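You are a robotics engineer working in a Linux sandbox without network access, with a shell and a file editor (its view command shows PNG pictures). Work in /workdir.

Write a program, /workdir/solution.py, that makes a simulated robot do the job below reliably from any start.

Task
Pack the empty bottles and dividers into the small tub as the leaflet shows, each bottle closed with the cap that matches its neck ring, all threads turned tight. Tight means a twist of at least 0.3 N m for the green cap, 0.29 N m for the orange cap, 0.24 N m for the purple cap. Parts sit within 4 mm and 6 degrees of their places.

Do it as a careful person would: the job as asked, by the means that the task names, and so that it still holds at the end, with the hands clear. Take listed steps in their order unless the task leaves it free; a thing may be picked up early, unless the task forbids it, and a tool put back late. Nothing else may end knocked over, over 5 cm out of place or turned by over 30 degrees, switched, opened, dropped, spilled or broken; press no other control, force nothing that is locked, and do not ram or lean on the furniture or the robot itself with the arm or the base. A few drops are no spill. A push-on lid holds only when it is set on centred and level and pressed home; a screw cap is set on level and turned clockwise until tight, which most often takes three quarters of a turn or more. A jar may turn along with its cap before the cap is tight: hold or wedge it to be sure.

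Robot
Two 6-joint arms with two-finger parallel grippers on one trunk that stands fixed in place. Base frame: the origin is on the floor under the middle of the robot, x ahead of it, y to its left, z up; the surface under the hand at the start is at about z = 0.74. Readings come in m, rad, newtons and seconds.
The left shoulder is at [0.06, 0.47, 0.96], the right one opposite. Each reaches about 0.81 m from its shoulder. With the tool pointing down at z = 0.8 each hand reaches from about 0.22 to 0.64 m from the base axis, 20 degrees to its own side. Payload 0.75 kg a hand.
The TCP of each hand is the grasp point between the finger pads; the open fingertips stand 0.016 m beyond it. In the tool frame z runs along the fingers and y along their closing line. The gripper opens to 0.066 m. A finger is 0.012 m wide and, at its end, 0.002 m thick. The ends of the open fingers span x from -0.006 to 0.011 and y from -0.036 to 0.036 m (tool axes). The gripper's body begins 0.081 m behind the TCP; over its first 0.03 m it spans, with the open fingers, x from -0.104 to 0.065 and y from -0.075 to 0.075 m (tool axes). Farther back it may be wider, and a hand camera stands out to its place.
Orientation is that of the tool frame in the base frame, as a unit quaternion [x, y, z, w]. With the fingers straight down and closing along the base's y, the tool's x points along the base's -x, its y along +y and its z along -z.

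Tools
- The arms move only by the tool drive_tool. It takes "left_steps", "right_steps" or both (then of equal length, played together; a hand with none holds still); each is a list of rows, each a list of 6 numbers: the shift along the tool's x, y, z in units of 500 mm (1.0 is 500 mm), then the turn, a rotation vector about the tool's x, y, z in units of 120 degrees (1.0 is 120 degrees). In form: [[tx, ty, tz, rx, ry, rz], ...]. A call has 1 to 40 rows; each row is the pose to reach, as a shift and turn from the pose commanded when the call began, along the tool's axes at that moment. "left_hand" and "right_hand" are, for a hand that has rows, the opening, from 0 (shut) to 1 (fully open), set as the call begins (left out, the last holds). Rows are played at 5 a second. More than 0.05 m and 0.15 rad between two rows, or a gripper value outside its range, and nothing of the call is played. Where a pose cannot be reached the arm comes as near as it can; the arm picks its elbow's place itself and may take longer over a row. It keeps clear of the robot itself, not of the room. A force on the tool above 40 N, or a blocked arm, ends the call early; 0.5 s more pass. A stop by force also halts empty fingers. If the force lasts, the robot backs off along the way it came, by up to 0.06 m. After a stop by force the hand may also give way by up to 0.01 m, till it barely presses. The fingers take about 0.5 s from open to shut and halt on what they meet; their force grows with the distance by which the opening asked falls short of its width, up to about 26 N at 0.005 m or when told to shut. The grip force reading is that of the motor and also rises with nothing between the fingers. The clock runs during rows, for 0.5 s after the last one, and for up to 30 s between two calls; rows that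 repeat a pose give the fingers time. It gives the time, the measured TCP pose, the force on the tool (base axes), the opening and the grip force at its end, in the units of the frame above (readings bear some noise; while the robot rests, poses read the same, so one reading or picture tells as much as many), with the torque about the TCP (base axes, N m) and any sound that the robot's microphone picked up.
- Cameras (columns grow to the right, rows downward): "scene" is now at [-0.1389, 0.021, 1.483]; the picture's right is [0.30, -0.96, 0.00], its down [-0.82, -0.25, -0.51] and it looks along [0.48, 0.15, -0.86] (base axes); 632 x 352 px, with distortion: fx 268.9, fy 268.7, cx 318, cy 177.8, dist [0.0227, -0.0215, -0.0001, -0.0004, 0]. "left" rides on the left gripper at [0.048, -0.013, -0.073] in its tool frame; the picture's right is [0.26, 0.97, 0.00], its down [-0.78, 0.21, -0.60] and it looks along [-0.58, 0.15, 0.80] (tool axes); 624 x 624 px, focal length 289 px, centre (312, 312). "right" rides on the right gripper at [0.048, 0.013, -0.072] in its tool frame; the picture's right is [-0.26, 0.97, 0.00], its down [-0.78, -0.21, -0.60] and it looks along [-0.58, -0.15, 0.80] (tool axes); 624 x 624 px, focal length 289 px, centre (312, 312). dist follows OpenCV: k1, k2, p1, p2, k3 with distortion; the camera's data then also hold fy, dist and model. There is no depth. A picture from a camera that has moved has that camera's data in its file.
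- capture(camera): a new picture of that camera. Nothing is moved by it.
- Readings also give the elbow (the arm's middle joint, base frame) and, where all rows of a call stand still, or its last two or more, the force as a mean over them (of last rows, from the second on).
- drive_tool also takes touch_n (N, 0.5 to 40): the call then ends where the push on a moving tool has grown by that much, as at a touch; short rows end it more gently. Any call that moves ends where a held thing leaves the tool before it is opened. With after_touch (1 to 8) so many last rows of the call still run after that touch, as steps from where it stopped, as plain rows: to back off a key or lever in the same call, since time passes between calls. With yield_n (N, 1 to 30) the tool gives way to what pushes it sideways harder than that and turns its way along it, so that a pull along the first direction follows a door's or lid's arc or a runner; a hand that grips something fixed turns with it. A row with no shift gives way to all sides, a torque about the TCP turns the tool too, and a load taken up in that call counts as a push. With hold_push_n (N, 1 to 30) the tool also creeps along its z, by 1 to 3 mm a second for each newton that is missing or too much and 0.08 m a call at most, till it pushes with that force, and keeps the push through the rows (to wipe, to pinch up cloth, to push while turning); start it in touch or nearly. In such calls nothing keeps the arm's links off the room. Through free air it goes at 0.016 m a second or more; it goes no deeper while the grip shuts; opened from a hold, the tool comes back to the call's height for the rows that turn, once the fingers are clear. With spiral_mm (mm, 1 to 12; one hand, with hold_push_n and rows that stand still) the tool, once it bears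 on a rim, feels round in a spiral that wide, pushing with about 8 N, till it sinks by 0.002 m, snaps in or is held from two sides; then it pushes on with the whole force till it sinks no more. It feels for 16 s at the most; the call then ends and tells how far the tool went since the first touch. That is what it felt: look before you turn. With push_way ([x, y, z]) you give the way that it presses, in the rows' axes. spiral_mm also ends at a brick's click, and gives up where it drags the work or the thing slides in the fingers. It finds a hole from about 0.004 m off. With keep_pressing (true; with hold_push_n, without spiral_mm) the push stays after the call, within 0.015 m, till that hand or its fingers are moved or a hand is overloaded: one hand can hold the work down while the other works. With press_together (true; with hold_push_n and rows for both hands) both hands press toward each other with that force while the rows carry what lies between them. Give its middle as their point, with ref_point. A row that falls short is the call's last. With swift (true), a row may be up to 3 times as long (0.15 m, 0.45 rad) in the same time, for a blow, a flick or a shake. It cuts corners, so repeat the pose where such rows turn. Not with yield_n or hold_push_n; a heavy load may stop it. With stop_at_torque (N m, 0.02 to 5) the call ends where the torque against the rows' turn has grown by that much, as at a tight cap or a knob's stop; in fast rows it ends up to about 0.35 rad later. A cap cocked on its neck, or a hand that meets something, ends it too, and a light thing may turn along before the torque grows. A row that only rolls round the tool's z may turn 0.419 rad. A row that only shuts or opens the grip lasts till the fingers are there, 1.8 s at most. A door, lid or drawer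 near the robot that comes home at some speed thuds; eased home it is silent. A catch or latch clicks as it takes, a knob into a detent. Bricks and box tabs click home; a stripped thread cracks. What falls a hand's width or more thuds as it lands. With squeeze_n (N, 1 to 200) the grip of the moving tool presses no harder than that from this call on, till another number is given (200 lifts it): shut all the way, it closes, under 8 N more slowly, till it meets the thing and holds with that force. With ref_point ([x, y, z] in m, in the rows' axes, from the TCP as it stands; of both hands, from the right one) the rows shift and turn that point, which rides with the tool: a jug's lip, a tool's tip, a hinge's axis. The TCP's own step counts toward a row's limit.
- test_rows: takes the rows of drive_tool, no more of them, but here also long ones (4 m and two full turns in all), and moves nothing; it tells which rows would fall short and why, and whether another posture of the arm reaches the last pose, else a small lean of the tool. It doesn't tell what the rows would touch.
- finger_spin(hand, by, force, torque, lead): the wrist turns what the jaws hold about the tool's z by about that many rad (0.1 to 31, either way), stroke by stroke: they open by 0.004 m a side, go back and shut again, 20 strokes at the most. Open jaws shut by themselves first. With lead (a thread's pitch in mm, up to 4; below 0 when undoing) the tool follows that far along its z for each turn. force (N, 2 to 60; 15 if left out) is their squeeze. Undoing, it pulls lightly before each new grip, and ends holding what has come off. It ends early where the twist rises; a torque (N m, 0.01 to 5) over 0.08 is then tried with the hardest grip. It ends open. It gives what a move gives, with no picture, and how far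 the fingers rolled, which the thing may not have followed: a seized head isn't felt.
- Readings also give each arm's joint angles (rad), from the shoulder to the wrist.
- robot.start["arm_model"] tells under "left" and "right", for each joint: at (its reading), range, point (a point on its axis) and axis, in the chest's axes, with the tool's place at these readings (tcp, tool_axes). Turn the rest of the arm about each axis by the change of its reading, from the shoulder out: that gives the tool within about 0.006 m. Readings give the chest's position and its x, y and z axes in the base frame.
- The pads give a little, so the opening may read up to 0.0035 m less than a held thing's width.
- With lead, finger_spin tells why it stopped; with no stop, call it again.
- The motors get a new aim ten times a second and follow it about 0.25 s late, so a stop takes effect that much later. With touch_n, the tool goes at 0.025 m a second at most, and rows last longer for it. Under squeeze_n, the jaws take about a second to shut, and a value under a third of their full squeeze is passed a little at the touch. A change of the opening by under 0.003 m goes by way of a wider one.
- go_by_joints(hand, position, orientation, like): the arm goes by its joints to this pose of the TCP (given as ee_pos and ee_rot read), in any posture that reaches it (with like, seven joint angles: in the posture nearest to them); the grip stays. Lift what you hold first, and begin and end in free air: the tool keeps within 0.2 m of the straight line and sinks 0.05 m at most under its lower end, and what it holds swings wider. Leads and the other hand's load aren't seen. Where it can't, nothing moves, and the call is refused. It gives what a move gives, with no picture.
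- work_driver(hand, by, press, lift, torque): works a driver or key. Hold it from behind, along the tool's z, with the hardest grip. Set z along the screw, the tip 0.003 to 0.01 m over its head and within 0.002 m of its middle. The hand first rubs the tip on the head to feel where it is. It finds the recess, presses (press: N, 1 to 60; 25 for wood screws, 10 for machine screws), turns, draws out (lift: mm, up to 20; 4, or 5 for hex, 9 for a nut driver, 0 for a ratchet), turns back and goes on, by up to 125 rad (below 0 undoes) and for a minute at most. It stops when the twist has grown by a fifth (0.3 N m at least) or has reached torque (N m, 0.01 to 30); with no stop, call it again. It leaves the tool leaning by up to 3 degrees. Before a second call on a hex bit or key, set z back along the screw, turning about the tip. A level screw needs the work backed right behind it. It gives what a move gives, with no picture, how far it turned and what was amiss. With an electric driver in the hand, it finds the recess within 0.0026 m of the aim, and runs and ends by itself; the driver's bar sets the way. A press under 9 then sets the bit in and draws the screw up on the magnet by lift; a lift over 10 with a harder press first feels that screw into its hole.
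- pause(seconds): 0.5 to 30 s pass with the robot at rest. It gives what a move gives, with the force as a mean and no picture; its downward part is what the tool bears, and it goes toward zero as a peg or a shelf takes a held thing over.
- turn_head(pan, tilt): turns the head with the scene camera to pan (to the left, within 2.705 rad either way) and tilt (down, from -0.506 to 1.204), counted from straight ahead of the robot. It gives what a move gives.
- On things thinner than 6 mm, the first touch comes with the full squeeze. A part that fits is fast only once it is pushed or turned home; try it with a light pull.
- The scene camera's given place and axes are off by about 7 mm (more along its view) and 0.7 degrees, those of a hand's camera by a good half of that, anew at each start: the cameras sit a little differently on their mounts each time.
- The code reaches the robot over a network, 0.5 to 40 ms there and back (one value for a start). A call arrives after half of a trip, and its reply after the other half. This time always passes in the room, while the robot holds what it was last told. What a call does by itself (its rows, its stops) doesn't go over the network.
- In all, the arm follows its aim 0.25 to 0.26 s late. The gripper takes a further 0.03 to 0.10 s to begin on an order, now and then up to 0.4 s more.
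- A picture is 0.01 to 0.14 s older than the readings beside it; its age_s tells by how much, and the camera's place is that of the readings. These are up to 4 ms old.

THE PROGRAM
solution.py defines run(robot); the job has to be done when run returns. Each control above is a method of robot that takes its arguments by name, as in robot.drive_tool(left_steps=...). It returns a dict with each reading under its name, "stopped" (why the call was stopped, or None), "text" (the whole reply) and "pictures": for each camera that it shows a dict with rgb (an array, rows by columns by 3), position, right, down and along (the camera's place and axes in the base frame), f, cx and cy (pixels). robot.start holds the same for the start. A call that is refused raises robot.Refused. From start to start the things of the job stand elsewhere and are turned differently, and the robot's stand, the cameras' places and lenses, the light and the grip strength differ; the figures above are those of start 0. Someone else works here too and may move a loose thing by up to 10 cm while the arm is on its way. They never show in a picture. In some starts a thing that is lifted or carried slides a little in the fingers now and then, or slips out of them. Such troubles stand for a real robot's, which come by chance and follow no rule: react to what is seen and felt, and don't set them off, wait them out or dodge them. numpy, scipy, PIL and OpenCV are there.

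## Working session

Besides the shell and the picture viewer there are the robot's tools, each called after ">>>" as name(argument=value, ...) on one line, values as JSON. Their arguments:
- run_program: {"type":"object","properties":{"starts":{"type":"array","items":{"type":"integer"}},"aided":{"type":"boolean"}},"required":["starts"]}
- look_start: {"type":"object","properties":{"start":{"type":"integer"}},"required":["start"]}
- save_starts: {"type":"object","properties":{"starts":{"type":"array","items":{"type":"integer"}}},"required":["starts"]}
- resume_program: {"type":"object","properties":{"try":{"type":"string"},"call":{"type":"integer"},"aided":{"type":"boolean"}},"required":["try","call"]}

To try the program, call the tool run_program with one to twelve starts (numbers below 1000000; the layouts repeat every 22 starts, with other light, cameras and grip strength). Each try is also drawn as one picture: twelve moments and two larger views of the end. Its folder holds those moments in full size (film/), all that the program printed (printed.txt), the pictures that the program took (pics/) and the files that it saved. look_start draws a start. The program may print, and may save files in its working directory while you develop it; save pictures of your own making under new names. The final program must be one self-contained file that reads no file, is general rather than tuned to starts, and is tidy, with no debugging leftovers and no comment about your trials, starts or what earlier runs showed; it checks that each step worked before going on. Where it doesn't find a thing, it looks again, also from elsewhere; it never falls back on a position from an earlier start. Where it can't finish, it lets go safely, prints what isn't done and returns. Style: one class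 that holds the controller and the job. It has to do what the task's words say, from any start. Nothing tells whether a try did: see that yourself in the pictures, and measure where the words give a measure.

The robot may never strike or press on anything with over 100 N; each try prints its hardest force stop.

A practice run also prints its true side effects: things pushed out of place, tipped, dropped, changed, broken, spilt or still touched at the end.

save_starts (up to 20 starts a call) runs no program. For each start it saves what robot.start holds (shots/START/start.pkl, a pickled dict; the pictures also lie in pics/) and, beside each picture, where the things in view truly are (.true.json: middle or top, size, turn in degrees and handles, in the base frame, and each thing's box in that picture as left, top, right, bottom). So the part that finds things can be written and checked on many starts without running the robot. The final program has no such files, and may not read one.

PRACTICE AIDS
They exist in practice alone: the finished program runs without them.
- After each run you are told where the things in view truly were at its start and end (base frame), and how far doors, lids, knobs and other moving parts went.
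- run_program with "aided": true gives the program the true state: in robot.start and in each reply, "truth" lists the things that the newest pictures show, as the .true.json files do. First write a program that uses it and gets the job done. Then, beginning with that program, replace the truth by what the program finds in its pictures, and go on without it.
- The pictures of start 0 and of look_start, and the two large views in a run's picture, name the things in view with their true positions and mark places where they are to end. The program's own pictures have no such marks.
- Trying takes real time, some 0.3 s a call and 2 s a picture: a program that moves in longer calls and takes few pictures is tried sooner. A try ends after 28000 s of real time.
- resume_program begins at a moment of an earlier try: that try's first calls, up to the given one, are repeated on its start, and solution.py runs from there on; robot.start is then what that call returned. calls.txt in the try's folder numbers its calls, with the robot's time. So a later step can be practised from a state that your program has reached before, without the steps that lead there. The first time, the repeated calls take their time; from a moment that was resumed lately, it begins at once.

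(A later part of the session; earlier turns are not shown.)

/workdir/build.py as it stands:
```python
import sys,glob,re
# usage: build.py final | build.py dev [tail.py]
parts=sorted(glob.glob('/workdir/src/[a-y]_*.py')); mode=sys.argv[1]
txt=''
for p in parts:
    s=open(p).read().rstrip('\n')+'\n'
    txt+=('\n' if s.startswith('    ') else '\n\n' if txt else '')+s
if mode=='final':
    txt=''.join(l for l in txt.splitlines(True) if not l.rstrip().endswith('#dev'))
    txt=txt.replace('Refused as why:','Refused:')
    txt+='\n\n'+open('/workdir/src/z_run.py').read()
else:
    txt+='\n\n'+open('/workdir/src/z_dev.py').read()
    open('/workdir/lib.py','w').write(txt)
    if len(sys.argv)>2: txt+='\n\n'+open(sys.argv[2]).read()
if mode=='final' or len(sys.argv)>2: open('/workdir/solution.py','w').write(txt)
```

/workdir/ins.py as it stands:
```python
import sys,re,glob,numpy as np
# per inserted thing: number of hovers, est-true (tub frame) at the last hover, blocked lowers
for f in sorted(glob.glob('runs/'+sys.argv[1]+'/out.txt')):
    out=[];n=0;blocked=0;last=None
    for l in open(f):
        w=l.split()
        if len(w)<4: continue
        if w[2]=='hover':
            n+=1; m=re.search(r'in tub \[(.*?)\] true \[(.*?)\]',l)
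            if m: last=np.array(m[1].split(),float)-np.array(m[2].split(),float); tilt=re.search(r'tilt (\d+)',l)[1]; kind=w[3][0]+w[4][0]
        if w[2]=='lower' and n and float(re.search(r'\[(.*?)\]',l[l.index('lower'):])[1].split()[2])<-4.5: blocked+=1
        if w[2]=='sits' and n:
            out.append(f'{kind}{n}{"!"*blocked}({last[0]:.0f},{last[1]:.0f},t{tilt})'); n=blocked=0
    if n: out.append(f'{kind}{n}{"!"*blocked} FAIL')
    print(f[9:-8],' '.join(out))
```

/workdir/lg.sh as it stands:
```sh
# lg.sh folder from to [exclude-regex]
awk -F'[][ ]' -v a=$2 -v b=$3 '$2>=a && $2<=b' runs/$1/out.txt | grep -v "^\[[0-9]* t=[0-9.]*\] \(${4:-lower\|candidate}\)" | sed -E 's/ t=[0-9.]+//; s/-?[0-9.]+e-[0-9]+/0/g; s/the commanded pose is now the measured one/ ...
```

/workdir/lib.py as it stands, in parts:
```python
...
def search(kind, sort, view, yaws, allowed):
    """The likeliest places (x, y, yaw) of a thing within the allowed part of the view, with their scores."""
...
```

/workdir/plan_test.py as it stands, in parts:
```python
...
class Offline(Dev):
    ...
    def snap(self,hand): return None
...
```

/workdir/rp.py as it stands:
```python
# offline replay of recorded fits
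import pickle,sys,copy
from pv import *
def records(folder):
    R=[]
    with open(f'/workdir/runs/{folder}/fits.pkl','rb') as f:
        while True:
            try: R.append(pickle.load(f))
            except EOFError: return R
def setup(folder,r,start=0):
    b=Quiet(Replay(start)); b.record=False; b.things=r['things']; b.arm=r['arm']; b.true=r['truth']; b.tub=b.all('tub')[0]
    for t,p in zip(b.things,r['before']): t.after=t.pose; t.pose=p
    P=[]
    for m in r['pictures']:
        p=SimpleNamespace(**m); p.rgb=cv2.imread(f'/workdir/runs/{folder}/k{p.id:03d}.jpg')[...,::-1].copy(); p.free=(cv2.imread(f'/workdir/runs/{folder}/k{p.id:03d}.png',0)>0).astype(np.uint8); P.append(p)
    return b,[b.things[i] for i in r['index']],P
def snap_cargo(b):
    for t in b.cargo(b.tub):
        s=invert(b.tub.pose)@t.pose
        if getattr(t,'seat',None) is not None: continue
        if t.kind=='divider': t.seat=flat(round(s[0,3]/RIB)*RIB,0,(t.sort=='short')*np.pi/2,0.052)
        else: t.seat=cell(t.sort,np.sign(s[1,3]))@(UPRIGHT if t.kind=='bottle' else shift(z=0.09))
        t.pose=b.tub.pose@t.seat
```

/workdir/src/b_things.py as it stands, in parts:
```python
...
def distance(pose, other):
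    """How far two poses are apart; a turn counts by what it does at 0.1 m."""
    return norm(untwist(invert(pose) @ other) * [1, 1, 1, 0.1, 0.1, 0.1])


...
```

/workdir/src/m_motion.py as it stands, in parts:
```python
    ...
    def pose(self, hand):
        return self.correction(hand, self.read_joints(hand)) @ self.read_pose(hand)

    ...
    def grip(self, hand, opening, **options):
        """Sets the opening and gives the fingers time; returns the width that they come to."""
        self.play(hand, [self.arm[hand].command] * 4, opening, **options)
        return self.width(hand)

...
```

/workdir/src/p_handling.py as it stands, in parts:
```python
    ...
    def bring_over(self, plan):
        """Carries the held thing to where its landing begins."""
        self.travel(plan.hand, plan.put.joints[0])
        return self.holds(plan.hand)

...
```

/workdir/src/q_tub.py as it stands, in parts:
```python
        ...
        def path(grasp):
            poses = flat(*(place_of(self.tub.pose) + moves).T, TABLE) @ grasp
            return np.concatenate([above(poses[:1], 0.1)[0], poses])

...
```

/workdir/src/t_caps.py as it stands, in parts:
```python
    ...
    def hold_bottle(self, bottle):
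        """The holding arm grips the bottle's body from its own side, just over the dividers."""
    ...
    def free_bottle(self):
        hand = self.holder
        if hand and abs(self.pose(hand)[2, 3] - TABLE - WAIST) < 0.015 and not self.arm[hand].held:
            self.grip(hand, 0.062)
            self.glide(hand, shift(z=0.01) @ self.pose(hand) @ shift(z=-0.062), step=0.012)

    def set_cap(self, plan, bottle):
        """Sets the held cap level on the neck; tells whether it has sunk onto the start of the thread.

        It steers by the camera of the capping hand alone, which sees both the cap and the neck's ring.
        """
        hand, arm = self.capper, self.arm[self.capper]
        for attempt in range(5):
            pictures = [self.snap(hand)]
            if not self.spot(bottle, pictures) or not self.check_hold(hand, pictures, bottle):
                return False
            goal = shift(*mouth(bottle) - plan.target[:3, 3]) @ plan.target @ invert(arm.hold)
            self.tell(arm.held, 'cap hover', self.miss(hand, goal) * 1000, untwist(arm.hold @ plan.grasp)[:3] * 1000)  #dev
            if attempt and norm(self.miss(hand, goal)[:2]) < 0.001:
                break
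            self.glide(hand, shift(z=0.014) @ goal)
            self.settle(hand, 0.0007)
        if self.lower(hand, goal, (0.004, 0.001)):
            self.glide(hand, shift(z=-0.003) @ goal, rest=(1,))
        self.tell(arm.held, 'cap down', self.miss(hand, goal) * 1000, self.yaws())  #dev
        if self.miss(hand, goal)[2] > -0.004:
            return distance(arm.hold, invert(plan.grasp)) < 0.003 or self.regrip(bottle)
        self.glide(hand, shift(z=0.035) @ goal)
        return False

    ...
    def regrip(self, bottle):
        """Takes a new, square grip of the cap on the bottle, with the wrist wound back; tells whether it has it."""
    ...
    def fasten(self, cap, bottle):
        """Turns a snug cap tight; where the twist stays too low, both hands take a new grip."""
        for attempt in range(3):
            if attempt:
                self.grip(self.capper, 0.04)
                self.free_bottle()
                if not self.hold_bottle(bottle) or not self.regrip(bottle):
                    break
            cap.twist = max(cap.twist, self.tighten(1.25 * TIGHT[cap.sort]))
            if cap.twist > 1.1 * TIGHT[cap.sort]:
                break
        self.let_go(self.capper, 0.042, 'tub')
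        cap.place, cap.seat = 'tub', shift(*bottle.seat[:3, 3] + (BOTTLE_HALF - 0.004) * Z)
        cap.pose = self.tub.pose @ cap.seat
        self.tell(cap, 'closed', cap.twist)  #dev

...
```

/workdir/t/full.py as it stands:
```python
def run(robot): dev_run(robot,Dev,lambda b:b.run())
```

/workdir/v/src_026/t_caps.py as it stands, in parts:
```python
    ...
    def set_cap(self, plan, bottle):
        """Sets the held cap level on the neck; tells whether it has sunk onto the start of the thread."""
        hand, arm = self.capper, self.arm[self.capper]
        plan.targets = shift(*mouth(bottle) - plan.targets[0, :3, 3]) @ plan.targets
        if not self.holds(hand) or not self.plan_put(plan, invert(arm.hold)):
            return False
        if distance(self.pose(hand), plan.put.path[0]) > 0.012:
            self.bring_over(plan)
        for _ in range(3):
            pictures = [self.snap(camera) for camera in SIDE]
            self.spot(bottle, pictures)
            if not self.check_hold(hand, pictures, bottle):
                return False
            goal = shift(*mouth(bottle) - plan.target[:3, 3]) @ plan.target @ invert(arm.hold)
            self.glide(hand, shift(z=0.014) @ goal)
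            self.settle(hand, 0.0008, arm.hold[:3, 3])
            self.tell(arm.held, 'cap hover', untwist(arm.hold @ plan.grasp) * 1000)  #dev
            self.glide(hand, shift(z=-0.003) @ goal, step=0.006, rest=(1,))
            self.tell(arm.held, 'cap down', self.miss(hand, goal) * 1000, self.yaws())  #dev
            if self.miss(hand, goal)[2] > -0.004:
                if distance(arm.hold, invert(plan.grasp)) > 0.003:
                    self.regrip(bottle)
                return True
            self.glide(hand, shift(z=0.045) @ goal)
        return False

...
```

```bash
cd /workdir && python3 - <<'EOF'
def sub(f,a,b):
    s=open('src/'+f).read(); assert s.count(a)==1,(f,a,s.count(a)); open('src/'+f,'w').write(s.replace(a,b))
sub('t_caps.py','''        """Turns a snug cap tight; where the twist stays too low, both hands take a new grip."""
        for attempt in range(3):
            if attempt:
                self.grip(self.capper, 0.04)
                self.free_bottle()
                if not self.hold_bottle(bottle) or not self.regrip(bottle):
                    break
''','''        """Turns a snug cap tight, with a new grip where the twist stays too low."""
        for attempt in range(3):
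            if attempt and not self.regrip(bottle):
                break
''')
sub('t_caps.py','''        for attempt in range(5):
            pictures = [self.snap(hand)]
''','''        if distance(self.pose(hand), plan.put.path[0]) > 0.012:
            self.bring_over(plan)
        for attempt in range(5):
            pictures = [self.snap(hand)]
''')
EOF
cat > tg.py <<'EOF'
import sys,re,glob
# cap summary: H hold width/z, h = lateral miss at each hover look, D miss z(true z,tilt), S stroke, torque/cap-bottle yaw
for f in sorted(glob.glob('runs/'+sys.argv[1]+'/out.txt')):
    print('==',f[5:-8]); line=''; lastb=0
    for l in open(f):
        w=l.split()
        if len(w)<3: continue
        y=re.search(r'yaw (\S+) (\S+) wrist (\S+)',l); y=y and [round(float(v)) if v!='None' else 0 for v in y.groups()]
        B=[list(map(float,b.split())) for b in re.findall(r'\[([-0-9. e]*)\]',l)]
        t=re.search(r'tilt (\d+)',l); t=t and t[1]
        if w[2]=='hold': line+=f' {w[0]} H{float(w[6])*1e3:.0f}'
        elif w[2:4]==['cap','hover']: line+=f' h{(B[0][0]**2+B[0][1]**2)**.5:.1f}'; last=B[-1]
        elif w[2:4]==['cap','down']: line+=f' D{B[0][2]:.1f}'+(f'(z{B[-1][2]:.0f} t{t} d{((B[-1][0]-last[0])**2+(B[-1][1]-last[1])**2)**.5:.1f})' if t else '')
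        elif w[2]=='stroke': line+=f' S{float(w[6]):.0f}{w[7][0]}'+(f'({(y[0]-y[1])%360},b{y[1]})' if t else '')
        elif w[2]=='regrip': line+=' R' if .028<float(w[3])<.032 else ' R'+w[3]
        elif w[2]=='tighten': line+=f' {float(w[4])*100:.0f}'+(f'/{(y[0]-y[1])%360}' if any(y[:2]) else '')+(f'b{y[1]}' if y[1]!=lastb else '')
        elif w[2]=='closed': print(w[4][:3],line); line=''
        elif w[2]=='!!' and 'torque grew' not in l: line+=' !!'+' '.join(w[3:16])
        if y: lastb=y[1]
    if line: print('...',line)
EOF
python3 build.py dev t/full.py
```

```text
(no output)
```

>>> run_program(starts=[4,5,13,15,16,17], aided=true)

```text
start 4: the program ran to its end; ended at 1653 s after 938 calls; force stops 0; side effects: none; picture: runs/027_start4/film.png
truly, at the start (base frame, m): small tub middle [0.56, -0.077, 0.785], turned -92.0 degrees; long divider middle [0.386, -0.147, 0.796], turned -104.0 degrees; short divider middle [0.316, -0.13, 0.796], turned -104.0 degrees; short divider middle [0.351, -0.139, 0.796], turned -104.0 degrees; small lime bottle middle [0.562, 0.094, 0.767], turned 88.0 degrees; small lime bottle middle [0.5, -0.525, 0.767], turned 83.0 degrees; small peach bottle middle [0.474, -0.415, 0.767], turned -96.0 degrees; small peach bottle middle [0.567, 0.285, 0.767], turned -88.0 degrees; small cherry bottle middle [0.516, 0.191, 0.767], turned 90.0 degrees; small cherry bottle middle [0.602, -0.269, 0.767], turned 95.0 degrees; green cap middle [0.336, -0.379, 0.747], turned -95.0 degrees; green cap middle [0.353, 0.054, 0.747], turned -93.0 degrees; orange cap middle [0.338, 0.238, 0.747], turned -94.0 degrees; orange cap middle [0.364, -0.283, 0.747], turned -91.0 degrees; purple cap middle [0.336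, -0.475, 0.747], turned -91.0 degrees; purple cap middle [0.372, 0.172, 0.747], turned -86.0 degrees
truly, at the end (base frame, m): small tub middle [0.377, 0.163, 0.785], turned 148.0 degrees; long divider middle [0.377, 0.164, 0.792], turned 148.0 degrees; short divider middle [0.35, 0.18, 0.792], turned 58.0 degrees; short divider middle [0.405, 0.146, 0.792], turned 58.0 degrees; small lime bottle middle [0.303, 0.171, 0.838], turned 132.0 degrees; small lime bottle middle [0.34, 0.227, 0.838], turned -89.0 degrees; small peach bottle middle [0.394, 0.192, 0.838], turned -141.0 degrees; small peach bottle middle [0.36, 0.135, 0.838], turned 73.0 degrees; small cherry bottle middle [0.416, 0.099, 0.838], turned 118.0 degrees; small cherry bottle middle [0.451, 0.156, 0.838], turned -107.0 degrees; green cap middle [0.303, 0.171, 0.928], turned -43.0 degrees; green cap middle [0.34, 0.227, 0.928], turned -86.0 degrees; orange cap middle [0.394, 0.192, 0.928], turned -172.0 degrees; orange cap middle [0.36, 0.135, 0.928], turned -78.0 degrees; purple cap middle [0.416, 0.099, 0.928], turned -49.0 degrees; purple cap middle [0.451, 0.156, 0.928], turned 165.0 degrees

start 5: the program ran to its end; ended at 1916 s after 1087 calls; force stops 0; side effects: none; picture: runs/027_start5/film.png
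truly, at the start (base frame, m): small tub middle [0.587, 0.043, 0.785], turned -93.0 degrees; long divider middle [0.448, 0.025, 0.796], turned -61.0 degrees; short divider middle [0.385, -0.01, 0.796], turned -61.0 degrees; short divider middle [0.416, 0.007, 0.796], turned -61.0 degrees; small lime bottle middle [0.58, 0.232, 0.767], turned 91.0 degrees; small lime bottle middle [0.567, -0.371, 0.767], turned 84.0 degrees; small peach bottle middle [0.585, -0.249, 0.767], turned -93.0 degrees; small peach bottle middle [0.581, 0.446, 0.767], turned -83.0 degrees; small cherry bottle middle [0.525, 0.328, 0.767], turned 92.0 degrees; small cherry bottle middle [0.549, -0.122, 0.767], turned 91.0 degrees; green cap middle [0.377, -0.251, 0.747], turned -92.0 degrees; green cap middle [0.416, 0.207, 0.747], turned -92.0 degrees; orange cap middle [0.414, 0.396, 0.747], turned -91.0 degrees; orange cap middle [0.421, -0.136, 0.747], turned -86.0 degrees; purple cap middle [0.368, -0.344, 0.747], turned -89.0 degrees; purple cap middle [0.352, 0.335, 0.747], turned -90.0 degrees
truly, at the end (base frame, m): small tub middle [0.415, -0.196, 0.785], turned 25.0 degrees; long divider middle [0.415, -0.196, 0.792], turned 25.0 degrees; short divider middle [0.444, -0.182, 0.792], turned 115.0 degrees; short divider middle [0.385, -0.21, 0.792], turned 115.0 degrees; small lime bottle middle [0.488, -0.197, 0.838], turned 130.0 degrees; small lime bottle middle [0.459, -0.139, 0.838], turned -49.0 degrees; small peach bottle middle [0.403, -0.164, 0.838], turned -51.0 degrees; small peach bottle middle [0.431, -0.226, 0.838], turned 100.0 degrees; small cherry bottle middle [0.37, -0.252, 0.838], turned 117.0 degrees; small cherry bottle middle [0.343, -0.194, 0.838],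 turned -58.0 degrees; green cap middle [0.488, -0.197, 0.928], turned -98.0 degrees; green cap middle [0.459, -0.139, 0.928], turned 94.0 degrees; orange cap middle [0.403, -0.164, 0.928], turned 43.0 degrees; orange cap middle [0.431, -0.226, 0.928], turned 121.0 degrees; purple cap middle [0.37, -0.252, 0.928], turned -32.0 degrees; purple cap middle [0.343, -0.194, 0.928], turned 77.0 degrees

start 13: the program ran to its end; ended at 1291 s after 754 calls; force stops 0; side effects: none; picture: runs/027_start13/film.png
truly, at the start (base frame, m): small tub middle [0.499, 0.002, 0.785], turned -103.0 degrees; long divider middle [0.345, -0.013, 0.796], turned -82.0 degrees; short divider middle [0.274, -0.024, 0.796], turned -82.0 degrees; short divider middle [0.31, -0.018, 0.796], turned -82.0 degrees; small lime bottle middle [0.456, 0.193, 0.767], turned 94.0 degrees; small lime bottle middle [0.485, -0.363, 0.767], turned 92.0 degrees; small peach bottle middle [0.513, -0.269, 0.767], turned -90.0 degrees; small peach bottle middle [0.561, 0.394, 0.767], turned -96.0 degrees; small cherry bottle middle [0.454, 0.287, 0.767], turned 89.0 degrees; small cherry bottle middle [0.447, -0.178, 0.767], turned 90.0 degrees; green cap middle [0.277, -0.298, 0.747], turned -89.0 degrees; green cap middle [0.258, 0.189, 0.747], turned -85.0 degrees; orange cap middle [0.314, 0.367, 0.747], turned -88.0 degrees; orange cap middle [0.276, -0.138, 0.747], turned -99.0 degrees; purple cap middle [0.27, -0.378, 0.747], turned -92.0 degrees; purple cap middle [0.26, 0.283, 0.747], turned -91.0 degrees
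truly, at the end (base frame, m): small tub middle [0.347, 0.186, 0.785], turned -24.0 degrees; long divider middle [0.347, 0.186, 0.792], turned -24.0 degrees; short divider middle [0.376, 0.173, 0.792], turned -114.0 degrees; short divider middle [0.318, 0.199, 0.792], turned -114.0 degrees; small lime bottle middle [0.423, 0.19, 0.838], turned -69.0 degrees; small lime bottle middle [0.395, 0.132, 0.838], turned 53.0 degrees; small peach bottle middle [0.338, 0.159, 0.838], turned 55.0 degrees; small peach bottle middle [0.363, 0.217, 0.838], turned -81.0 degrees; small cherry bottle middle [0.303, 0.242, 0.838], turned -49.0 degrees; small cherry bottle middle [0.276, 0.186, 0.838], turned 74.0 degrees; green cap middle [0.277, -0.298, 0.747], turned -89.0 degrees; green cap middle [0.395, 0.132, 0.928], turned -65.0 degrees; orange cap middle [0.338, 0.159, 0.928], turned -64.0 degrees; orange cap middle [0.276, -0.138, 0.747], turned -99.0 degrees; purple cap middle [0.27, -0.378, 0.747], turned -92.0 degrees; purple cap middle [0.455, 0.479, 0.747], turned 94.0 degrees
Stopped early: row 1 steps farther than a row can; nothing moved.
Not done: a green cap is not in its place.
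Not done: a purple cap is not in its place.
Not done: a orange cap is not in its place.
Not done: a purple cap is not in its place.

start 15: the program ran to its end; ended at 1270 s after 725 calls; force stops 0; side effects: none; picture: runs/027_start15/film.png
truly, at the start (base frame, m): small tub middle [0.504, -0.045, 0.785], turned -92.0 degrees; long divider middle [0.349, -0.088, 0.796], turned -88.0 degrees; short divider middle [0.277, -0.091, 0.796], turned -88.0 degrees; short divider middle [0.313, -0.09, 0.796], turned -88.0 degrees; small lime bottle middle [0.493, 0.138, 0.767], turned 88.0 degrees; small lime bottle middle [0.469, -0.451, 0.767], turned 80.0 degrees; small peach bottle middle [0.399, -0.335, 0.767], turned -100.0 degrees; small peach bottle middle [0.474, 0.345, 0.767], turned -84.0 degrees; small cherry bottle middle [0.492, 0.236, 0.767], turned 90.0 degrees; small cherry bottle middle [0.478, -0.233, 0.767], turned 89.0 degrees; green cap middle [0.268, -0.334, 0.747], turned -95.0 degrees; green cap middle [0.356, 0.136, 0.747], turned -96.0 degrees; orange cap middle [0.309, 0.326, 0.747], turned -98.0 degrees; orange cap middle [0.312, -0.236, 0.747], turned -87.0 degrees; purple cap middle [0.321, -0.432, 0.747], turned -91.0 degrees; purple cap middle [0.298, 0.232, 0.747], turned -92.0 degrees
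truly, at the end (base frame, m): small tub middle [0.332, 0.182, 0.785], turned 152.0 degrees; long divider middle [0.332, 0.182, 0.792], turned -28.0 degrees; short divider middle [0.303, 0.198, 0.792], turned 62.0 degrees; short divider middle [0.361, 0.166, 0.792], turned 61.0 degrees; small lime bottle middle [0.259, 0.187, 0.838], turned 75.0 degrees; small lime bottle middle [0.292, 0.243, 0.838], turned -86.0 degrees; small peach bottle middle [0.349, 0.206, 0.838], turned -130.0 degrees; small peach bottle middle [0.314, 0.158, 0.838], turned 107.0 degrees; small cherry bottle middle [0.372, 0.123, 0.838], turned 111.0 degrees; small cherry bottle middle [0.403, 0.179, 0.838], turned -110.0 degrees; green cap middle [0.434, 0.476, 0.747], turned -50.0 degrees; green cap middle [0.292, 0.243, 0.928], turned -104.0 degrees; orange cap middle [0.349, 0.206, 0.928], turned 145.0 degrees; orange cap middle [0.312, -0.236, 0.747], turned -87.0 degrees; purple cap middle [0.321, -0.432, 0.747], turned -91.0 degrees; purple cap middle [0.403, 0.179, 0.928], turned -143.0 degrees
Stopped early: the green bottle is out of reach.
Not done: a orange cap is not in its place.
Not done: a purple cap is not in its place.
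Not done: a green cap is not in its place.

start 16: the program ran to its end; ended at 2165 s after 1261 calls; force stops 0; side effects: none; picture: runs/027_start16/film.png
truly, at the start (base frame, m): small tub middle [0.568, 0.117, 0.785], turned 178.0 degrees; long divider middle [0.369, 0.126, 0.796], turned -89.0 degrees; short divider middle [0.297, 0.124, 0.796], turned -89.0 degrees; short divider middle [0.333, 0.125, 0.796], turned -89.0 degrees; small lime bottle middle [0.536, 0.273, 0.767], turned 90.0 degrees; small lime bottle middle [0.56, -0.276, 0.767], turned 92.0 degrees; small peach bottle middle [0.542, -0.181, 0.767], turned -90.0 degrees; small peach bottle middle [0.616, 0.487, 0.767], turned -95.0 degrees; small cherry bottle middle [0.541, 0.383, 0.767], turned 94.0 degrees; small cherry bottle middle [0.602, -0.065, 0.767], turned 100.0 degrees; green cap middle [0.331, -0.209, 0.747], turned -93.0 degrees; green cap middle [0.329, 0.275, 0.747], turned -84.0 degrees; orange cap middle [0.344, 0.455, 0.747], turned -88.0 degrees; orange cap middle [0.338, -0.048, 0.747], turned -98.0 degrees; purple cap middle [0.41, -0.293, 0.747], turned -87.0 degrees; purple cap middle [0.333, 0.354, 0.747], turned -81.0 degrees
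truly, at the end (base frame, m): small tub middle [0.391, -0.168, 0.785], turned 27.0 degrees; long divider middle [0.391, -0.169, 0.792], turned 27.0 degrees; short divider middle [0.361, -0.183, 0.792], turned 117.0 degrees; short divider middle [0.42, -0.153, 0.792], turned 117.0 degrees; small lime bottle middle [0.349, -0.227, 0.838], turned 134.0 degrees; small lime bottle middle [0.318, -0.168, 0.838], turned -108.0 degrees; small peach bottle middle [0.376, -0.138, 0.838], turned -51.0 degrees; small peach bottle middle [0.407, -0.199, 0.838], turned 143.0 degrees; small cherry bottle middle [0.466, -0.167, 0.838], turned 139.0 degrees; small cherry bottle middle [0.437, -0.107, 0.838], turned -108.0 degrees; green cap middle [0.349, -0.227, 0.928], turned -149.0 degrees; green cap middle [0.318, -0.168, 0.928], turned 18.0 degrees; orange cap middle [0.376, -0.138, 0.928], turned -8.0 degrees; orange cap middle [0.407, -0.199, 0.928], turned 161.0 degrees; purple cap middle [0.466, -0.167, 0.928], turned -173.0 degrees; purple cap middle [0.437, -0.107, 0.928], turned -22.0 degrees

start 17: the program ran to its end; ended at 1894 s after 1084 calls; force stops 0; side effects: none; picture: runs/027_start17/film.png
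truly, at the start (base frame, m): small tub middle [0.576, 0.094, 0.785], turned -20.0 degrees; long divider middle [0.415, 0.173, 0.796], turned -90.0 degrees; short divider middle [0.343, 0.174, 0.796], turned -90.0 degrees; short divider middle [0.379, 0.174, 0.796], turned -90.0 degrees; small lime bottle middle [0.552, 0.256, 0.767], turned 91.0 degrees; small lime bottle middle [0.545, -0.299, 0.767], turned 92.0 degrees; small peach bottle middle [0.514, -0.174, 0.767], turned -93.0 degrees; small peach bottle middle [0.513, 0.507, 0.767], turned -78.0 degrees; small cherry bottle middle [0.467, 0.352, 0.767], turned 96.0 degrees; small cherry bottle middle [0.558, -0.076, 0.767], turned 94.0 degrees; green cap middle [0.347, -0.226, 0.747], turned -92.0 degrees; green cap middle [0.308, 0.25, 0.747], turned -84.0 degrees; orange cap middle [0.35, 0.472, 0.747], turned -91.0 degrees; orange cap middle [0.404, -0.086, 0.747], turned -81.0 degrees; purple cap middle [0.357, -0.329, 0.747], turned -85.0 degrees; purple cap middle [0.336, 0.37, 0.747], turned -87.0 degrees
truly, at the end (base frame, m): small tub middle [0.389, -0.181, 0.785], turned -154.0 degrees; long divider middle [0.389, -0.181, 0.792], turned 26.0 degrees; short divider middle [0.36, -0.195, 0.792], turned 116.0 degrees; short divider middle [0.418, -0.166, 0.792], turned 117.0 degrees; small lime bottle middle [0.346, -0.238, 0.838], turned 105.0 degrees; small lime bottle middle [0.318, -0.176, 0.838], turned -110.0 degrees; small peach bottle middle [0.374, -0.15, 0.838], turned -50.0 degrees; small peach bottle middle [0.406, -0.208, 0.838], turned 161.0 degrees; small cherry bottle middle [0.464, -0.18, 0.838], turned -174.0 degrees; small cherry bottle middle [0.435, -0.121, 0.838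], turned -63.0 degrees; green cap middle [0.346, -0.238, 0.928], turned 119.0 degrees; green cap middle [0.318, -0.176, 0.928], turned 5.0 degrees; orange cap middle [0.374, -0.15, 0.928], turned -7.0 degrees; orange cap middle [0.406, -0.208, 0.928], turned 168.0 degrees; purple cap middle [0.464, -0.18, 0.928], turned 62.0 degrees; purple cap middle [0.435, -0.121, 0.928], turned -33.0 degrees
```

```bash
cd /workdir; python3 tg.py '027_*' | cut -c1-260; python3 ins.py '027_*'
```

```text
== 027_start13
gre  [497 H52 h2.0 h0.9 D0.4(z194 t0 d1.4) R S298T(24,b60) R S438F(245,b58) 2/245 40/244 46/241
ora  [558 H51 h3.4 h0.6 D-6.2(z200 t0 d1.5) [597 H52 h3.5 h0.4 D1.6(z194 t1 d1.4) S293T(39,b61) R S444F(249,b61) 21/248 32/246 32/244 40/241 61/242b59
...  [652 H52 h2.0 h0.7 D-6.3(z200 t1 d1.1) [690 H52 h1.2 h0.3 D-6.3(z200 t1 d2.9) [725 H52 h2.9 h0.5 D-2.6(z198 t5 d2.9) R S297T(110,b73) R0.0325
== 027_start15
gre  [518 H51 h2.5 h0.3 D0.3(z192 t0 d0.0) S290T(129,b100) R S435F(344,b99) 13/343b100 38/342b99 49/342b98
ora  [573 H52 h3.5 h1.1 h0.4 D0.0(z192 t0 d2.2) S294T(72,b61) R S445F(281,b61) 20/280 29/278 27/276 48/275
pur  [631 H52 h4.5 h1.2 h0.4 D-0.1(z194 t0 d2.3) S297T(119,b76) R S451F(327,b75) 37/326
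== 027_start16
gre  [618 H51 h3.3 h1.1 h0.4 D0.4(z192 t1 d1.4) S291T(230,b-57) R S437F(83,b-56) 13/82 36/81 39/79 45/76
ora  [677 H51 h2.7 h0.1 D-6.6(z200 t1 d2.3) [713 H51 h1.8 h0.4 D-4.9(z200 t1 d3.2) [756 H50 h1.6 h0.8 D-6.8(z200 t1 d3.1) [798 H51 h3.9 h0.4 D0.1(z194 t0 d1.0) S304T(151,b-25) R S436F(18,b-25) 5/18 47/17
pur  [851 H52 h9.2 h1.1 h1.1 h0.6 D-0.0(z194 t0 d1.0) S300T(190,b-38) R S440F(50,b-39) 7/49 47/48
gre  [947 H50 h4.5 h1.0 D0.4(z192 t0 d1.0) S300T(264,b-108) R S432F(129,b-108) -1/129 41/128 43/126
ora  [1013 H50 h5.5 h0.7 D1.4(z192 t1 d1.0) S304T(189,b-54) R S438F(55,b-54) 24/55 30/52 33/50 29/48 30/45 38/43 61/42
pur  [1088 H51 h4.4 h0.7 D-0.1(z192 t1 d1.0) S291T(245,b-107) R S447F(90,b-108) 14/90 28/88 48/86
== 027_start17
gre  [527 H52 h2.9 h0.2 D-0.6(z192 t0 d1.0) S290T(167,b-69) R S438F(20,b-70) 21/20 34/20b-72 35/19b-73 36/18b-74 37/16b-75 42/14
ora  [583 H51 h0.3 h0.1 D-0.3(z192 t0 d1.0) S304T(142,b-18) R S433F(13,b-18) 9/12 32/11 39/9 48/7
pur  [638 H51 h2.9 h1.3 h0.3 D-0.4(z192 t0 d2.0) S299T(17,b3) R S437F(237,b5) 22/237 41/235
gre  [729 H52 h5.5 h0.6 D-0.1(z192 t0 d2.2) S300T(251,b-94) R S435F(116,b-94) 8/115 46/114
ora  [796 H51 h3.0 h0.4 D0.3(z192 t0 d0.0) S304T(188,b-60) R S448F(45,b-59) 29/44 40/43 40/42 44/42
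pur  [867 H52 h2.7 h2.2 h0.5 D-1.2(z192 t1 d1.4) S292T(187,b-63) R S445F(34,b-63) 28/33 32/31 40/29
== 027_start4
gre  [482 H52 h4.5 h0.1 D0.5(z192 t0 d0.8) S302T(138,b97) R S437F(4,b96) 7/3b97 52/2
ora  [533 H50 h0.6 h1.0 h0.7 D-1.1(z194 t0 d2.2) S290T(128,b42) R S446F(332,b42) 20/332 35/330 44/328
pur  [590 H50 h1.1 h0.5 D1.4(z194 t0 d1.4) R S297T(66,b76) R S452F(272,b76) 34/272 48/272
gre  [679 H51 h2.5 h0.4 D0.9(z192 t0 d1.4) S294T(333,b131) R S438F(190,b131) 13/189 38/188 43/185
ora  [746 H50 h1.5 h0.1 D0.7(z192 t0 d0.0) S292T(355,b72) R S436F(213,b71) 9/212 39/211 51/209
pur  [808 H52 h0.8 h0.4 D1.3(z192 t0 d1.1) R S297T(336,b118) R S438F(195,b118) 12/194 45/193
== 027_start5
gre  [535 H52 h2.1 h0.3 D-1.7(z192 t1 d0.9) R S297T(276,b-35) R S437F(137,b-35) 29/136 39/135b-36 37/133 45/131b-37
ora  [595 H51 h4.1 h0.6 D-6.1(z200 t0 d1.0) [635 H51 h1.4 h0.6 D0.8(z192 t0 d1.0) S292T(164,b-66) R S435F(24,b-69) 10/24 34/22 42/20
pur  [693 H52 h3.4 h0.9 D-0.5(z192 t0 d0.0) S294T(356,b-59) R S436F(214,b-59) 15/213 40/211
gre  [777 H52 h1.6 h1.5 h0.4 D-1.4(z192 t1 d1.4) S295T(287,b-59) R S434F(148,b-59) 9/147 44/146 46/143
ora  [851 H51 h5.4 h1.4 h0.5 D-1.8(z192 t1 d1.5) S293T(251,b-50) R S445F(98,b-50) 12/98 27/96 28/93 68/93b-51
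pur  [927 H52 h5.0 h0.6 D-0.9(z192 t0 d1.5) R S298T(288,b-58) R S440F(146,b-58) 24/146 25/143 27/141 33/138 30/136 36/134
start13 dl2(0,0,t1) ds4!(-0,-0,t1) ds2(0,-1,t0) bg2(1,0,t1) bg2(2,-1,t1) bo2(1,1,t1) bo2(3,1,t1) bp2(2,1,t2) bp2(2,0,t1)
start15 dl2(-1,0,t1) ds2(1,0,t1) ds2(1,0,t1) bg2(-2,-1,t2) bg2(1,-1,t0) bo2(2,0,t1) bo2(1,-1,t0) bp2(1,0,t1) bp2(2,0,t0)
start16 dl2(-0,-1,t1) ds2(0,-0,t0) ds2(0,1,t0) bg2(1,-2,t1) bg2(-0,-1,t0) bo2(1,-1,t0) bo2(-0,0,t1) bp2(3,-1,t1) bp2(-0,1,t1)
start17 dl2(-0,0,t0) ds2(0,-0,t0) ds2(-1,1,t0) bg2(0,-0,t1) bg2(0,3,t0) bo2(1,0,t0) bo2(1,2,t0) bp2(2,0,t1) bp2(1,0,t0)
start4 dl2(-2,1,t0) ds2(0,1,t1) ds2(-1,0,t0) bg2(0,1,t1) bg2(1,-1,t1) bo2(1,1,t1) bo2(1,0,t1) bp2(3,-0,t1) bp2(0,-2,t1)
start5 dl2(-0,-0,t0) ds2(-0,0,t0) ds2(0,-2,t0) bg2(-0,2,t1) bg2(0,-0,t1) bo2(-1,3,t1) bo2(0,0,t0) bp2(-0,3,t1) bp2(-1,-1,t0)
```

```bash
cd /workdir && for a in "5 860 900" "16 1020 1062" "13 605 640" "17 535 575" "5 935 985"; do set -- $a; echo == $1; bash lg.sh 027_start$1 $2 $3 | grep -E "tighten [0-9-]|stroke" | sed -E 's/ \| err.*//' | cut -c1-110; done; awk '$1>=878 && $1<=890' runs/027_start5/trace.txt | sed -E 's/ +/ /g' | cut -c1-190
```

```text
== 5
[867] stroke cap orange k162 293.1 True [0.4033 -0.1709 0.9409] yaws -159.0 -50.0 wrist 154
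[875] stroke cap orange k162 445.4 False [0.403 -0.1709 0.9432] yaws 48.0 -50.0 wrist 9
[877] tighten 0.16 0.12 -0.1 0.051 yaws 48.0 -50.0 wrist 10
[879] tighten 0.3 0.27 -0.22 0.051 yaws 46.0 -50.0 wrist 12
[881] tighten 0.29 0.28 -0.24 0.051 yaws 43.0 -50.0 wrist 14
[883] tighten 0.7 0.68 -0.54 0.051 yaws 42.0 -51.0 wrist 15
== 16
[1025] stroke cap orange k190 303.8 True [0.3764 -0.1458 0.9402] yaws 135.0 -54.0 wrist 155
[1033] stroke cap orange k190 438 False [0.3766 -0.1462 0.9418] yaws 1.0 -54.0 wrist -9
[1035] tighten 0.23 0.24 -0.12 0.0504 yaws 1.0 -54.0 wrist -8
[1037] tighten 0.27 0.3 -0.18 0.0504 yaws -2.0 -54.0 wrist -6
[1039] tighten 0.38 0.33 -0.23 0.0504 yaws -4.0 -54.0 wrist -3
[1041] tighten 0.33 0.29 -0.22 0.0504 yaws -6.0 -54.0 wrist -1
[1043] tighten 0.34 0.3 -0.3 0.0504 yaws -9.0 -54.0 wrist 2
[1045] tighten 0.4 0.38 -0.35 0.0504 yaws -11.0 -54.0 wrist 4
[1047] tighten 0.61 0.61 -0.54 0.0504 yaws -12.0 -54.0 wrist 5
== 13
[608] stroke cap orange k129 293.3 True [0.3337 0.158 0.9391] yaws 100.0 61.0 wrist 154
[616] stroke cap orange k129 444 False [0.333 0.1597 0.9424] yaws -50.0 61.0 wrist 8
[618] tighten 0.23 0.21 -0.27 0.0521 yaws -51.0 61.0 wrist 8
[620] tighten 0.36 0.32 -0.27 0.0521 yaws -53.0 61.0 wrist 11
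[622] tighten 0.34 0.32 -0.27 0.0521 yaws -55.0 61.0 wrist 13
[624] tighten 0.37 0.4 -0.27 0.0521 yaws -58.0 61.0 wrist 15
[626] tighten 0.61 0.61 -0.48 0.0521 yaws -59.0 59.0 wrist 17
== 17
[536] stroke cap green k124 290.3 True [0.4323 -0.1195 0.9416] yaws 98.0 -69.0 wrist 154
[544] stroke cap green k124 437.9 False [0.433 -0.117 0.94] yaws -50.0 -70.0 wrist 4
[546] tighten 0.18 0.21 -0.12 0.0512 yaws -50.0 -70.0 wrist 4
[548] tighten 0.34 0.34 -0.27 0.051 yaws -52.0 -72.0 wrist 6
[550] tighten 0.36 0.35 -0.25 0.0508 yaws -54.0 -73.0 wrist 9
[552] tighten 0.43 0.36 -0.28 0.0508 yaws -56.0 -74.0 wrist 11
[554] tighten 0.38 0.37 -0.33 0.0506 yaws -59.0 -75.0 wrist 14
[556] tighten 0.45 0.42 -0.36 0.0506 yaws -61.0 -75.0 wrist 16
== 5
[943] stroke cap purple k169 297.5 True [0.3409 -0.1986 0.9417] yaws -130.0 -58.0 wrist 154
[951] stroke cap purple k169 439.5 False [0.341 -0.1984 0.9413] yaws 88.0 -58.0 wrist -1
[953] tighten 0.23 0.24 -0.11 0.052 yaws 88.0 -58.0 wrist -0
[955] tighten 0.26 0.25 -0.14 0.052 yaws 85.0 -58.0 wrist 2
[957] tighten 0.29 0.27 -0.19 0.052 yaws 83.0 -58.0 wrist 4
[959] tighten 0.26 0.33 -0.2 0.052 yaws 80.0 -58.0 wrist 7
[961] tighten 0.31 0.3 -0.16 0.052 yaws 78.0 -58.0 wrist 9
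[963] tighten 0.37 0.36 -0.23 0.052 yaws 76.0 -58.0 wrist 11
878 1553.3 r [ 0.4028 -0.171 0.9429] [ 0.4 -0.1 0.6 1.9 -0.1 37.5] q [ 0.72 0.37 1.46 -0.01 1.31 0.21] F [6.2, 3.8, 3.0] T [-0.05, 0.28, 0.3] w 0.0299
879 1554.6 r [ 0.4027 -0.171 0.9428] [-0.2 -0.1 0.1 -0.6 0.2 2. ] q [ 0.72 0.37 1.46 -0.01 1.31 0.21] F [1.8, 0.8, -0.2] T [0.0, 0.22, 0.27] w 0.0299
880 1555.5 r [ 0.4027 -0.171 0.9429] [-0.2 -0.1 0. -0.9 0.4 41.2] q [ 0.72 0.37 1.46 -0.01 1.31 0.25] F [-1.8, -3.0, 0.1] T [0.15, 0.09, 0.29] w 0.0299
881 1556.7 r [ 0.4028 -0.171 0.9429] [-0.2 0. 0. 0.1 -0.4 1.3] q [ 0.72 0.37 1.46 -0.01 1.31 0.25] F [-2.4, -2.2, -0.6] T [0.15, 0.08, 0.28] w 0.0299
882 1557.6 r [ 0.4024 -0.1708 0.9428] [ 0.2 -0.2 0.2 1.9 0.2 21.7] q [ 0.72 0.37 1.46 -0.01 1.31 0.27] F [-5.4, -5.6, -0.4] T [0.26, -0.35, 0.7] w 0.0299
883 1558.7 r [ 0.4024 -0.1709 0.9428] [-0.2 -0.5 0.1 0.5 0.5 0.7] q [ 0.72 0.37 1.46 -0.01 1.31 0.27] F [-4.3, -6.0, -1.1] T [0.3, -0.33, 0.68] w 0.0299
884 1560.2 r [ 0.4024 -0.1708 0.9428] [-0.2 -0.6 0.1 0.3 0.8 43.8] q [ 0.72 0.37 1.46 -0.01 1.31 0.31] F [-1.5, -2.3, -0.9] T [0.01, 0.14, 0.0] w 0.0422
885 1562.2 r [ 0.4026 -0.1702 1.0156] [ -0.5 -0.4 -7.8 -13.4 17.7 -18.1] q [ 0.72 0.32 1.29 -0.01 1.51 0.29] F [9.7, 8.7, 4.6] T [-0.16, 0.37, 0.03] w 0.0422
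886 1563.7 l [ 0.3984 -0.1636 0.8624] [ 1. 0.5 -0.3 -1.6 4. 4.3] q [1.04 0.98 1.22 2.79 0.45 0.28] F [-2.8, 3.9, 1.5] T [-0.08, 0.02, 0.02] w 0.0619
887 1566.0 l [ 0.3791 -0.1092 0.9034] [ -3.1 2.1 -18.5 33.8 19.2 -3.2] q [1.02 0.74 1.58 2.84 0.6 0.21] F [3.1, -4.3, -0.4] T [0.37, 0.09, 0.02] w 0.0619
888 1567.0 r joints [ 0.4014 -0.1713 1.0242] [-0. -0.1 2.4 3. -6. -0.4] q [ 0.72 0.3 1.29 -0.01 1.51 0.29] F [3.7, 2.1, -5.2] T [0.21, -0.34, -0.05] w 0.0422
889 1570.5 r [ 0.2709 -0.5005 1.0397] [-0.9 0.5 0.3 0.2 -2.7 -2.1] q [-0.12 -0.55 2.15 -0.02 1.45 0.23] F [4.3, -1.0, 1.6] T [0.05, 0.01, 0.03] w 0.0422
890 1571.3 l joints [ 0.3793 -0.1106 0.9193] [-0.5 -0.3 1.2 -2.3 -3. -1.8] q [1.02 0.72 1.58 2.85 0.6 0.21] F [3.0, -5.5, -7.0] T [0.22, 0.07, 0.05] w 0.0619
```

```bash
cd /workdir && python3 - <<'EOF'
from rp import *
R=records('027_start5'); print([t for t in R[-1]['truth'] if 'orange' in t['name']][0])
EOF
ls runs/027_start5 | grep -v "^k[0-9]" | tr '\n' ' '; sed -n 881,884p runs/027_start5/calls.txt | cut -c1-200; grep -h -E "tighten|stroke|twist|\bT\b" runs/021_start*/out.txt | head -70 | cut -c1-130 | tail -45
```

```text
{'name': 'orange cap', 'centre': [0.403, -0.164, 0.928], 'size': [0.031, 0.031, 0.015], 'yaw': 43.0, 'tilt': 0, 'foot_top_z': [0.92, 0.935]}
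calls.txt cp_bottles.pkl cp_cap0green.pkl cp_cap0orange.pkl cp_cap0purple.pkl cp_cap1green.pkl cp_cap1orange.pkl cp_cap1purple.pkl cp_dividers.pkl cp_survey.pkl film film.png fits.pkl out.txt pics printed.txt solution.py trace.txt 881 1556.7 s drive_tool
882 1557.6 s drive_tool
883 1558.7 s drive_tool
884 1560.2 s drive_tool
[367 t=616.3] tighten q6 43.5 lag 2.38 Tz 0.32 Fz -0.6 z 0.9495 w 0.0297 cap [0.288, -0.168, 0.929] -95.0 1 bot [0.288, -0.167, 0.
[368 t=617.2] tighten q6 47.6 lag 2.24 Tz 0.26 Fz 0.0 z 0.9494 w 0.0297 cap [0.288, -0.169, 0.929] -99.0 1 bot [0.288, -0.167, 0.8
[369 t=618.1] tighten q6 51.7 lag 2.34 Tz 0.29 Fz 0.0 z 0.9494 w 0.0297 cap [0.289, -0.169, 0.929] -103.0 1 bot [0.288, -0.168, 0.
[370 t=619.1] tighten q6 55.2 lag 2.79 Tz 0.35 Fz 0.1 z 0.9494 w 0.0297 cap [0.288, -0.169, 0.929] -107.0 1 bot [0.288, -0.168, 0.
[371 t=620.0] tighten q6 59.4 lag 2.66 Tz 0.45 Fz -0.7 z 0.9494 w 0.0297 cap [0.289, -0.169, 0.929] -111.0 1 bot [0.288, -0.168, 0
[372 t=621.0] tighten q6 63.3 lag 2.87 Tz 0.43 Fz 0.7 z 0.9494 w 0.0297 cap [0.288, -0.169, 0.928] -113.0 1 bot [0.288, -0.168, 0.
[373 t=621.9] tighten q6 67.2 lag 2.98 Tz 0.5 Fz 0.4 z 0.9494 w 0.0297 cap [0.288, -0.169, 0.928] -115.0 1 bot [0.288, -0.168, 0.8
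[374 t=622.9] tighten q6 71.0 lag 3.28 Tz 0.6 Fz 2.3 z 0.9494 w 0.0297 cap [0.288, -0.169, 0.928] -116.0 1 bot [0.288, -0.168, 0.8
[375 t=623.8] tighten q6 74.8 lag 3.46 Tz 0.62 Fz -0.6 z 0.9494 w 0.0297 cap [0.288, -0.169, 0.928] -118.0 1 bot [0.288, -0.168, 0
[376 t=624.7] tighten q6 78.6 lag 3.73 Tz 0.55 Fz 0.7 z 0.9494 w 0.0297 cap [0.288, -0.169, 0.928] -119.0 1 bot [0.287, -0.168, 0.
[377 t=625.9] tighten q6 82.9 lag 3.14 Tz 0.48 Fz -0.8 z 0.9496 w 0.0297 cap [0.288, -0.17, 0.928] -119.0 1 bot [0.287, -0.168, 0.
[378 t=626.8] tighten q6 87.1 lag 2.88 Tz 0.48 Fz 0.2 z 0.9495 w 0.0297 cap [0.288, -0.17, 0.928] -119.0 1 bot [0.287, -0.168, 0.8
[379 t=627.7] tighten q6 90.9 lag 3.05 Tz 0.5 Fz 5.2 z 0.9494 w 0.0297 cap [0.288, -0.17, 0.928] -119.0 1 bot [0.287, -0.168, 0.83
[380 t=628.7] tighten q6 94.5 lag 3.53 Tz 0.64 Fz 5.4 z 0.9494 w 0.0297 cap [0.288, -0.169, 0.928] -120.0 1 bot [0.287, -0.168, 0.
[381 t=629.6] tighten q6 98.6 lag 3.36 Tz 0.65 Fz 0.2 z 0.9494 w 0.0297 cap [0.288, -0.169, 0.928] -123.0 1 bot [0.287, -0.168, 0.
[382 t=630.7] tighten q6 102.8 lag 3.24 Tz 0.52 Fz 0.1 z 0.9492 w 0.0297 cap [0.287, -0.169, 0.928] -127.0 1 bot [0.287, -0.167, 0
```

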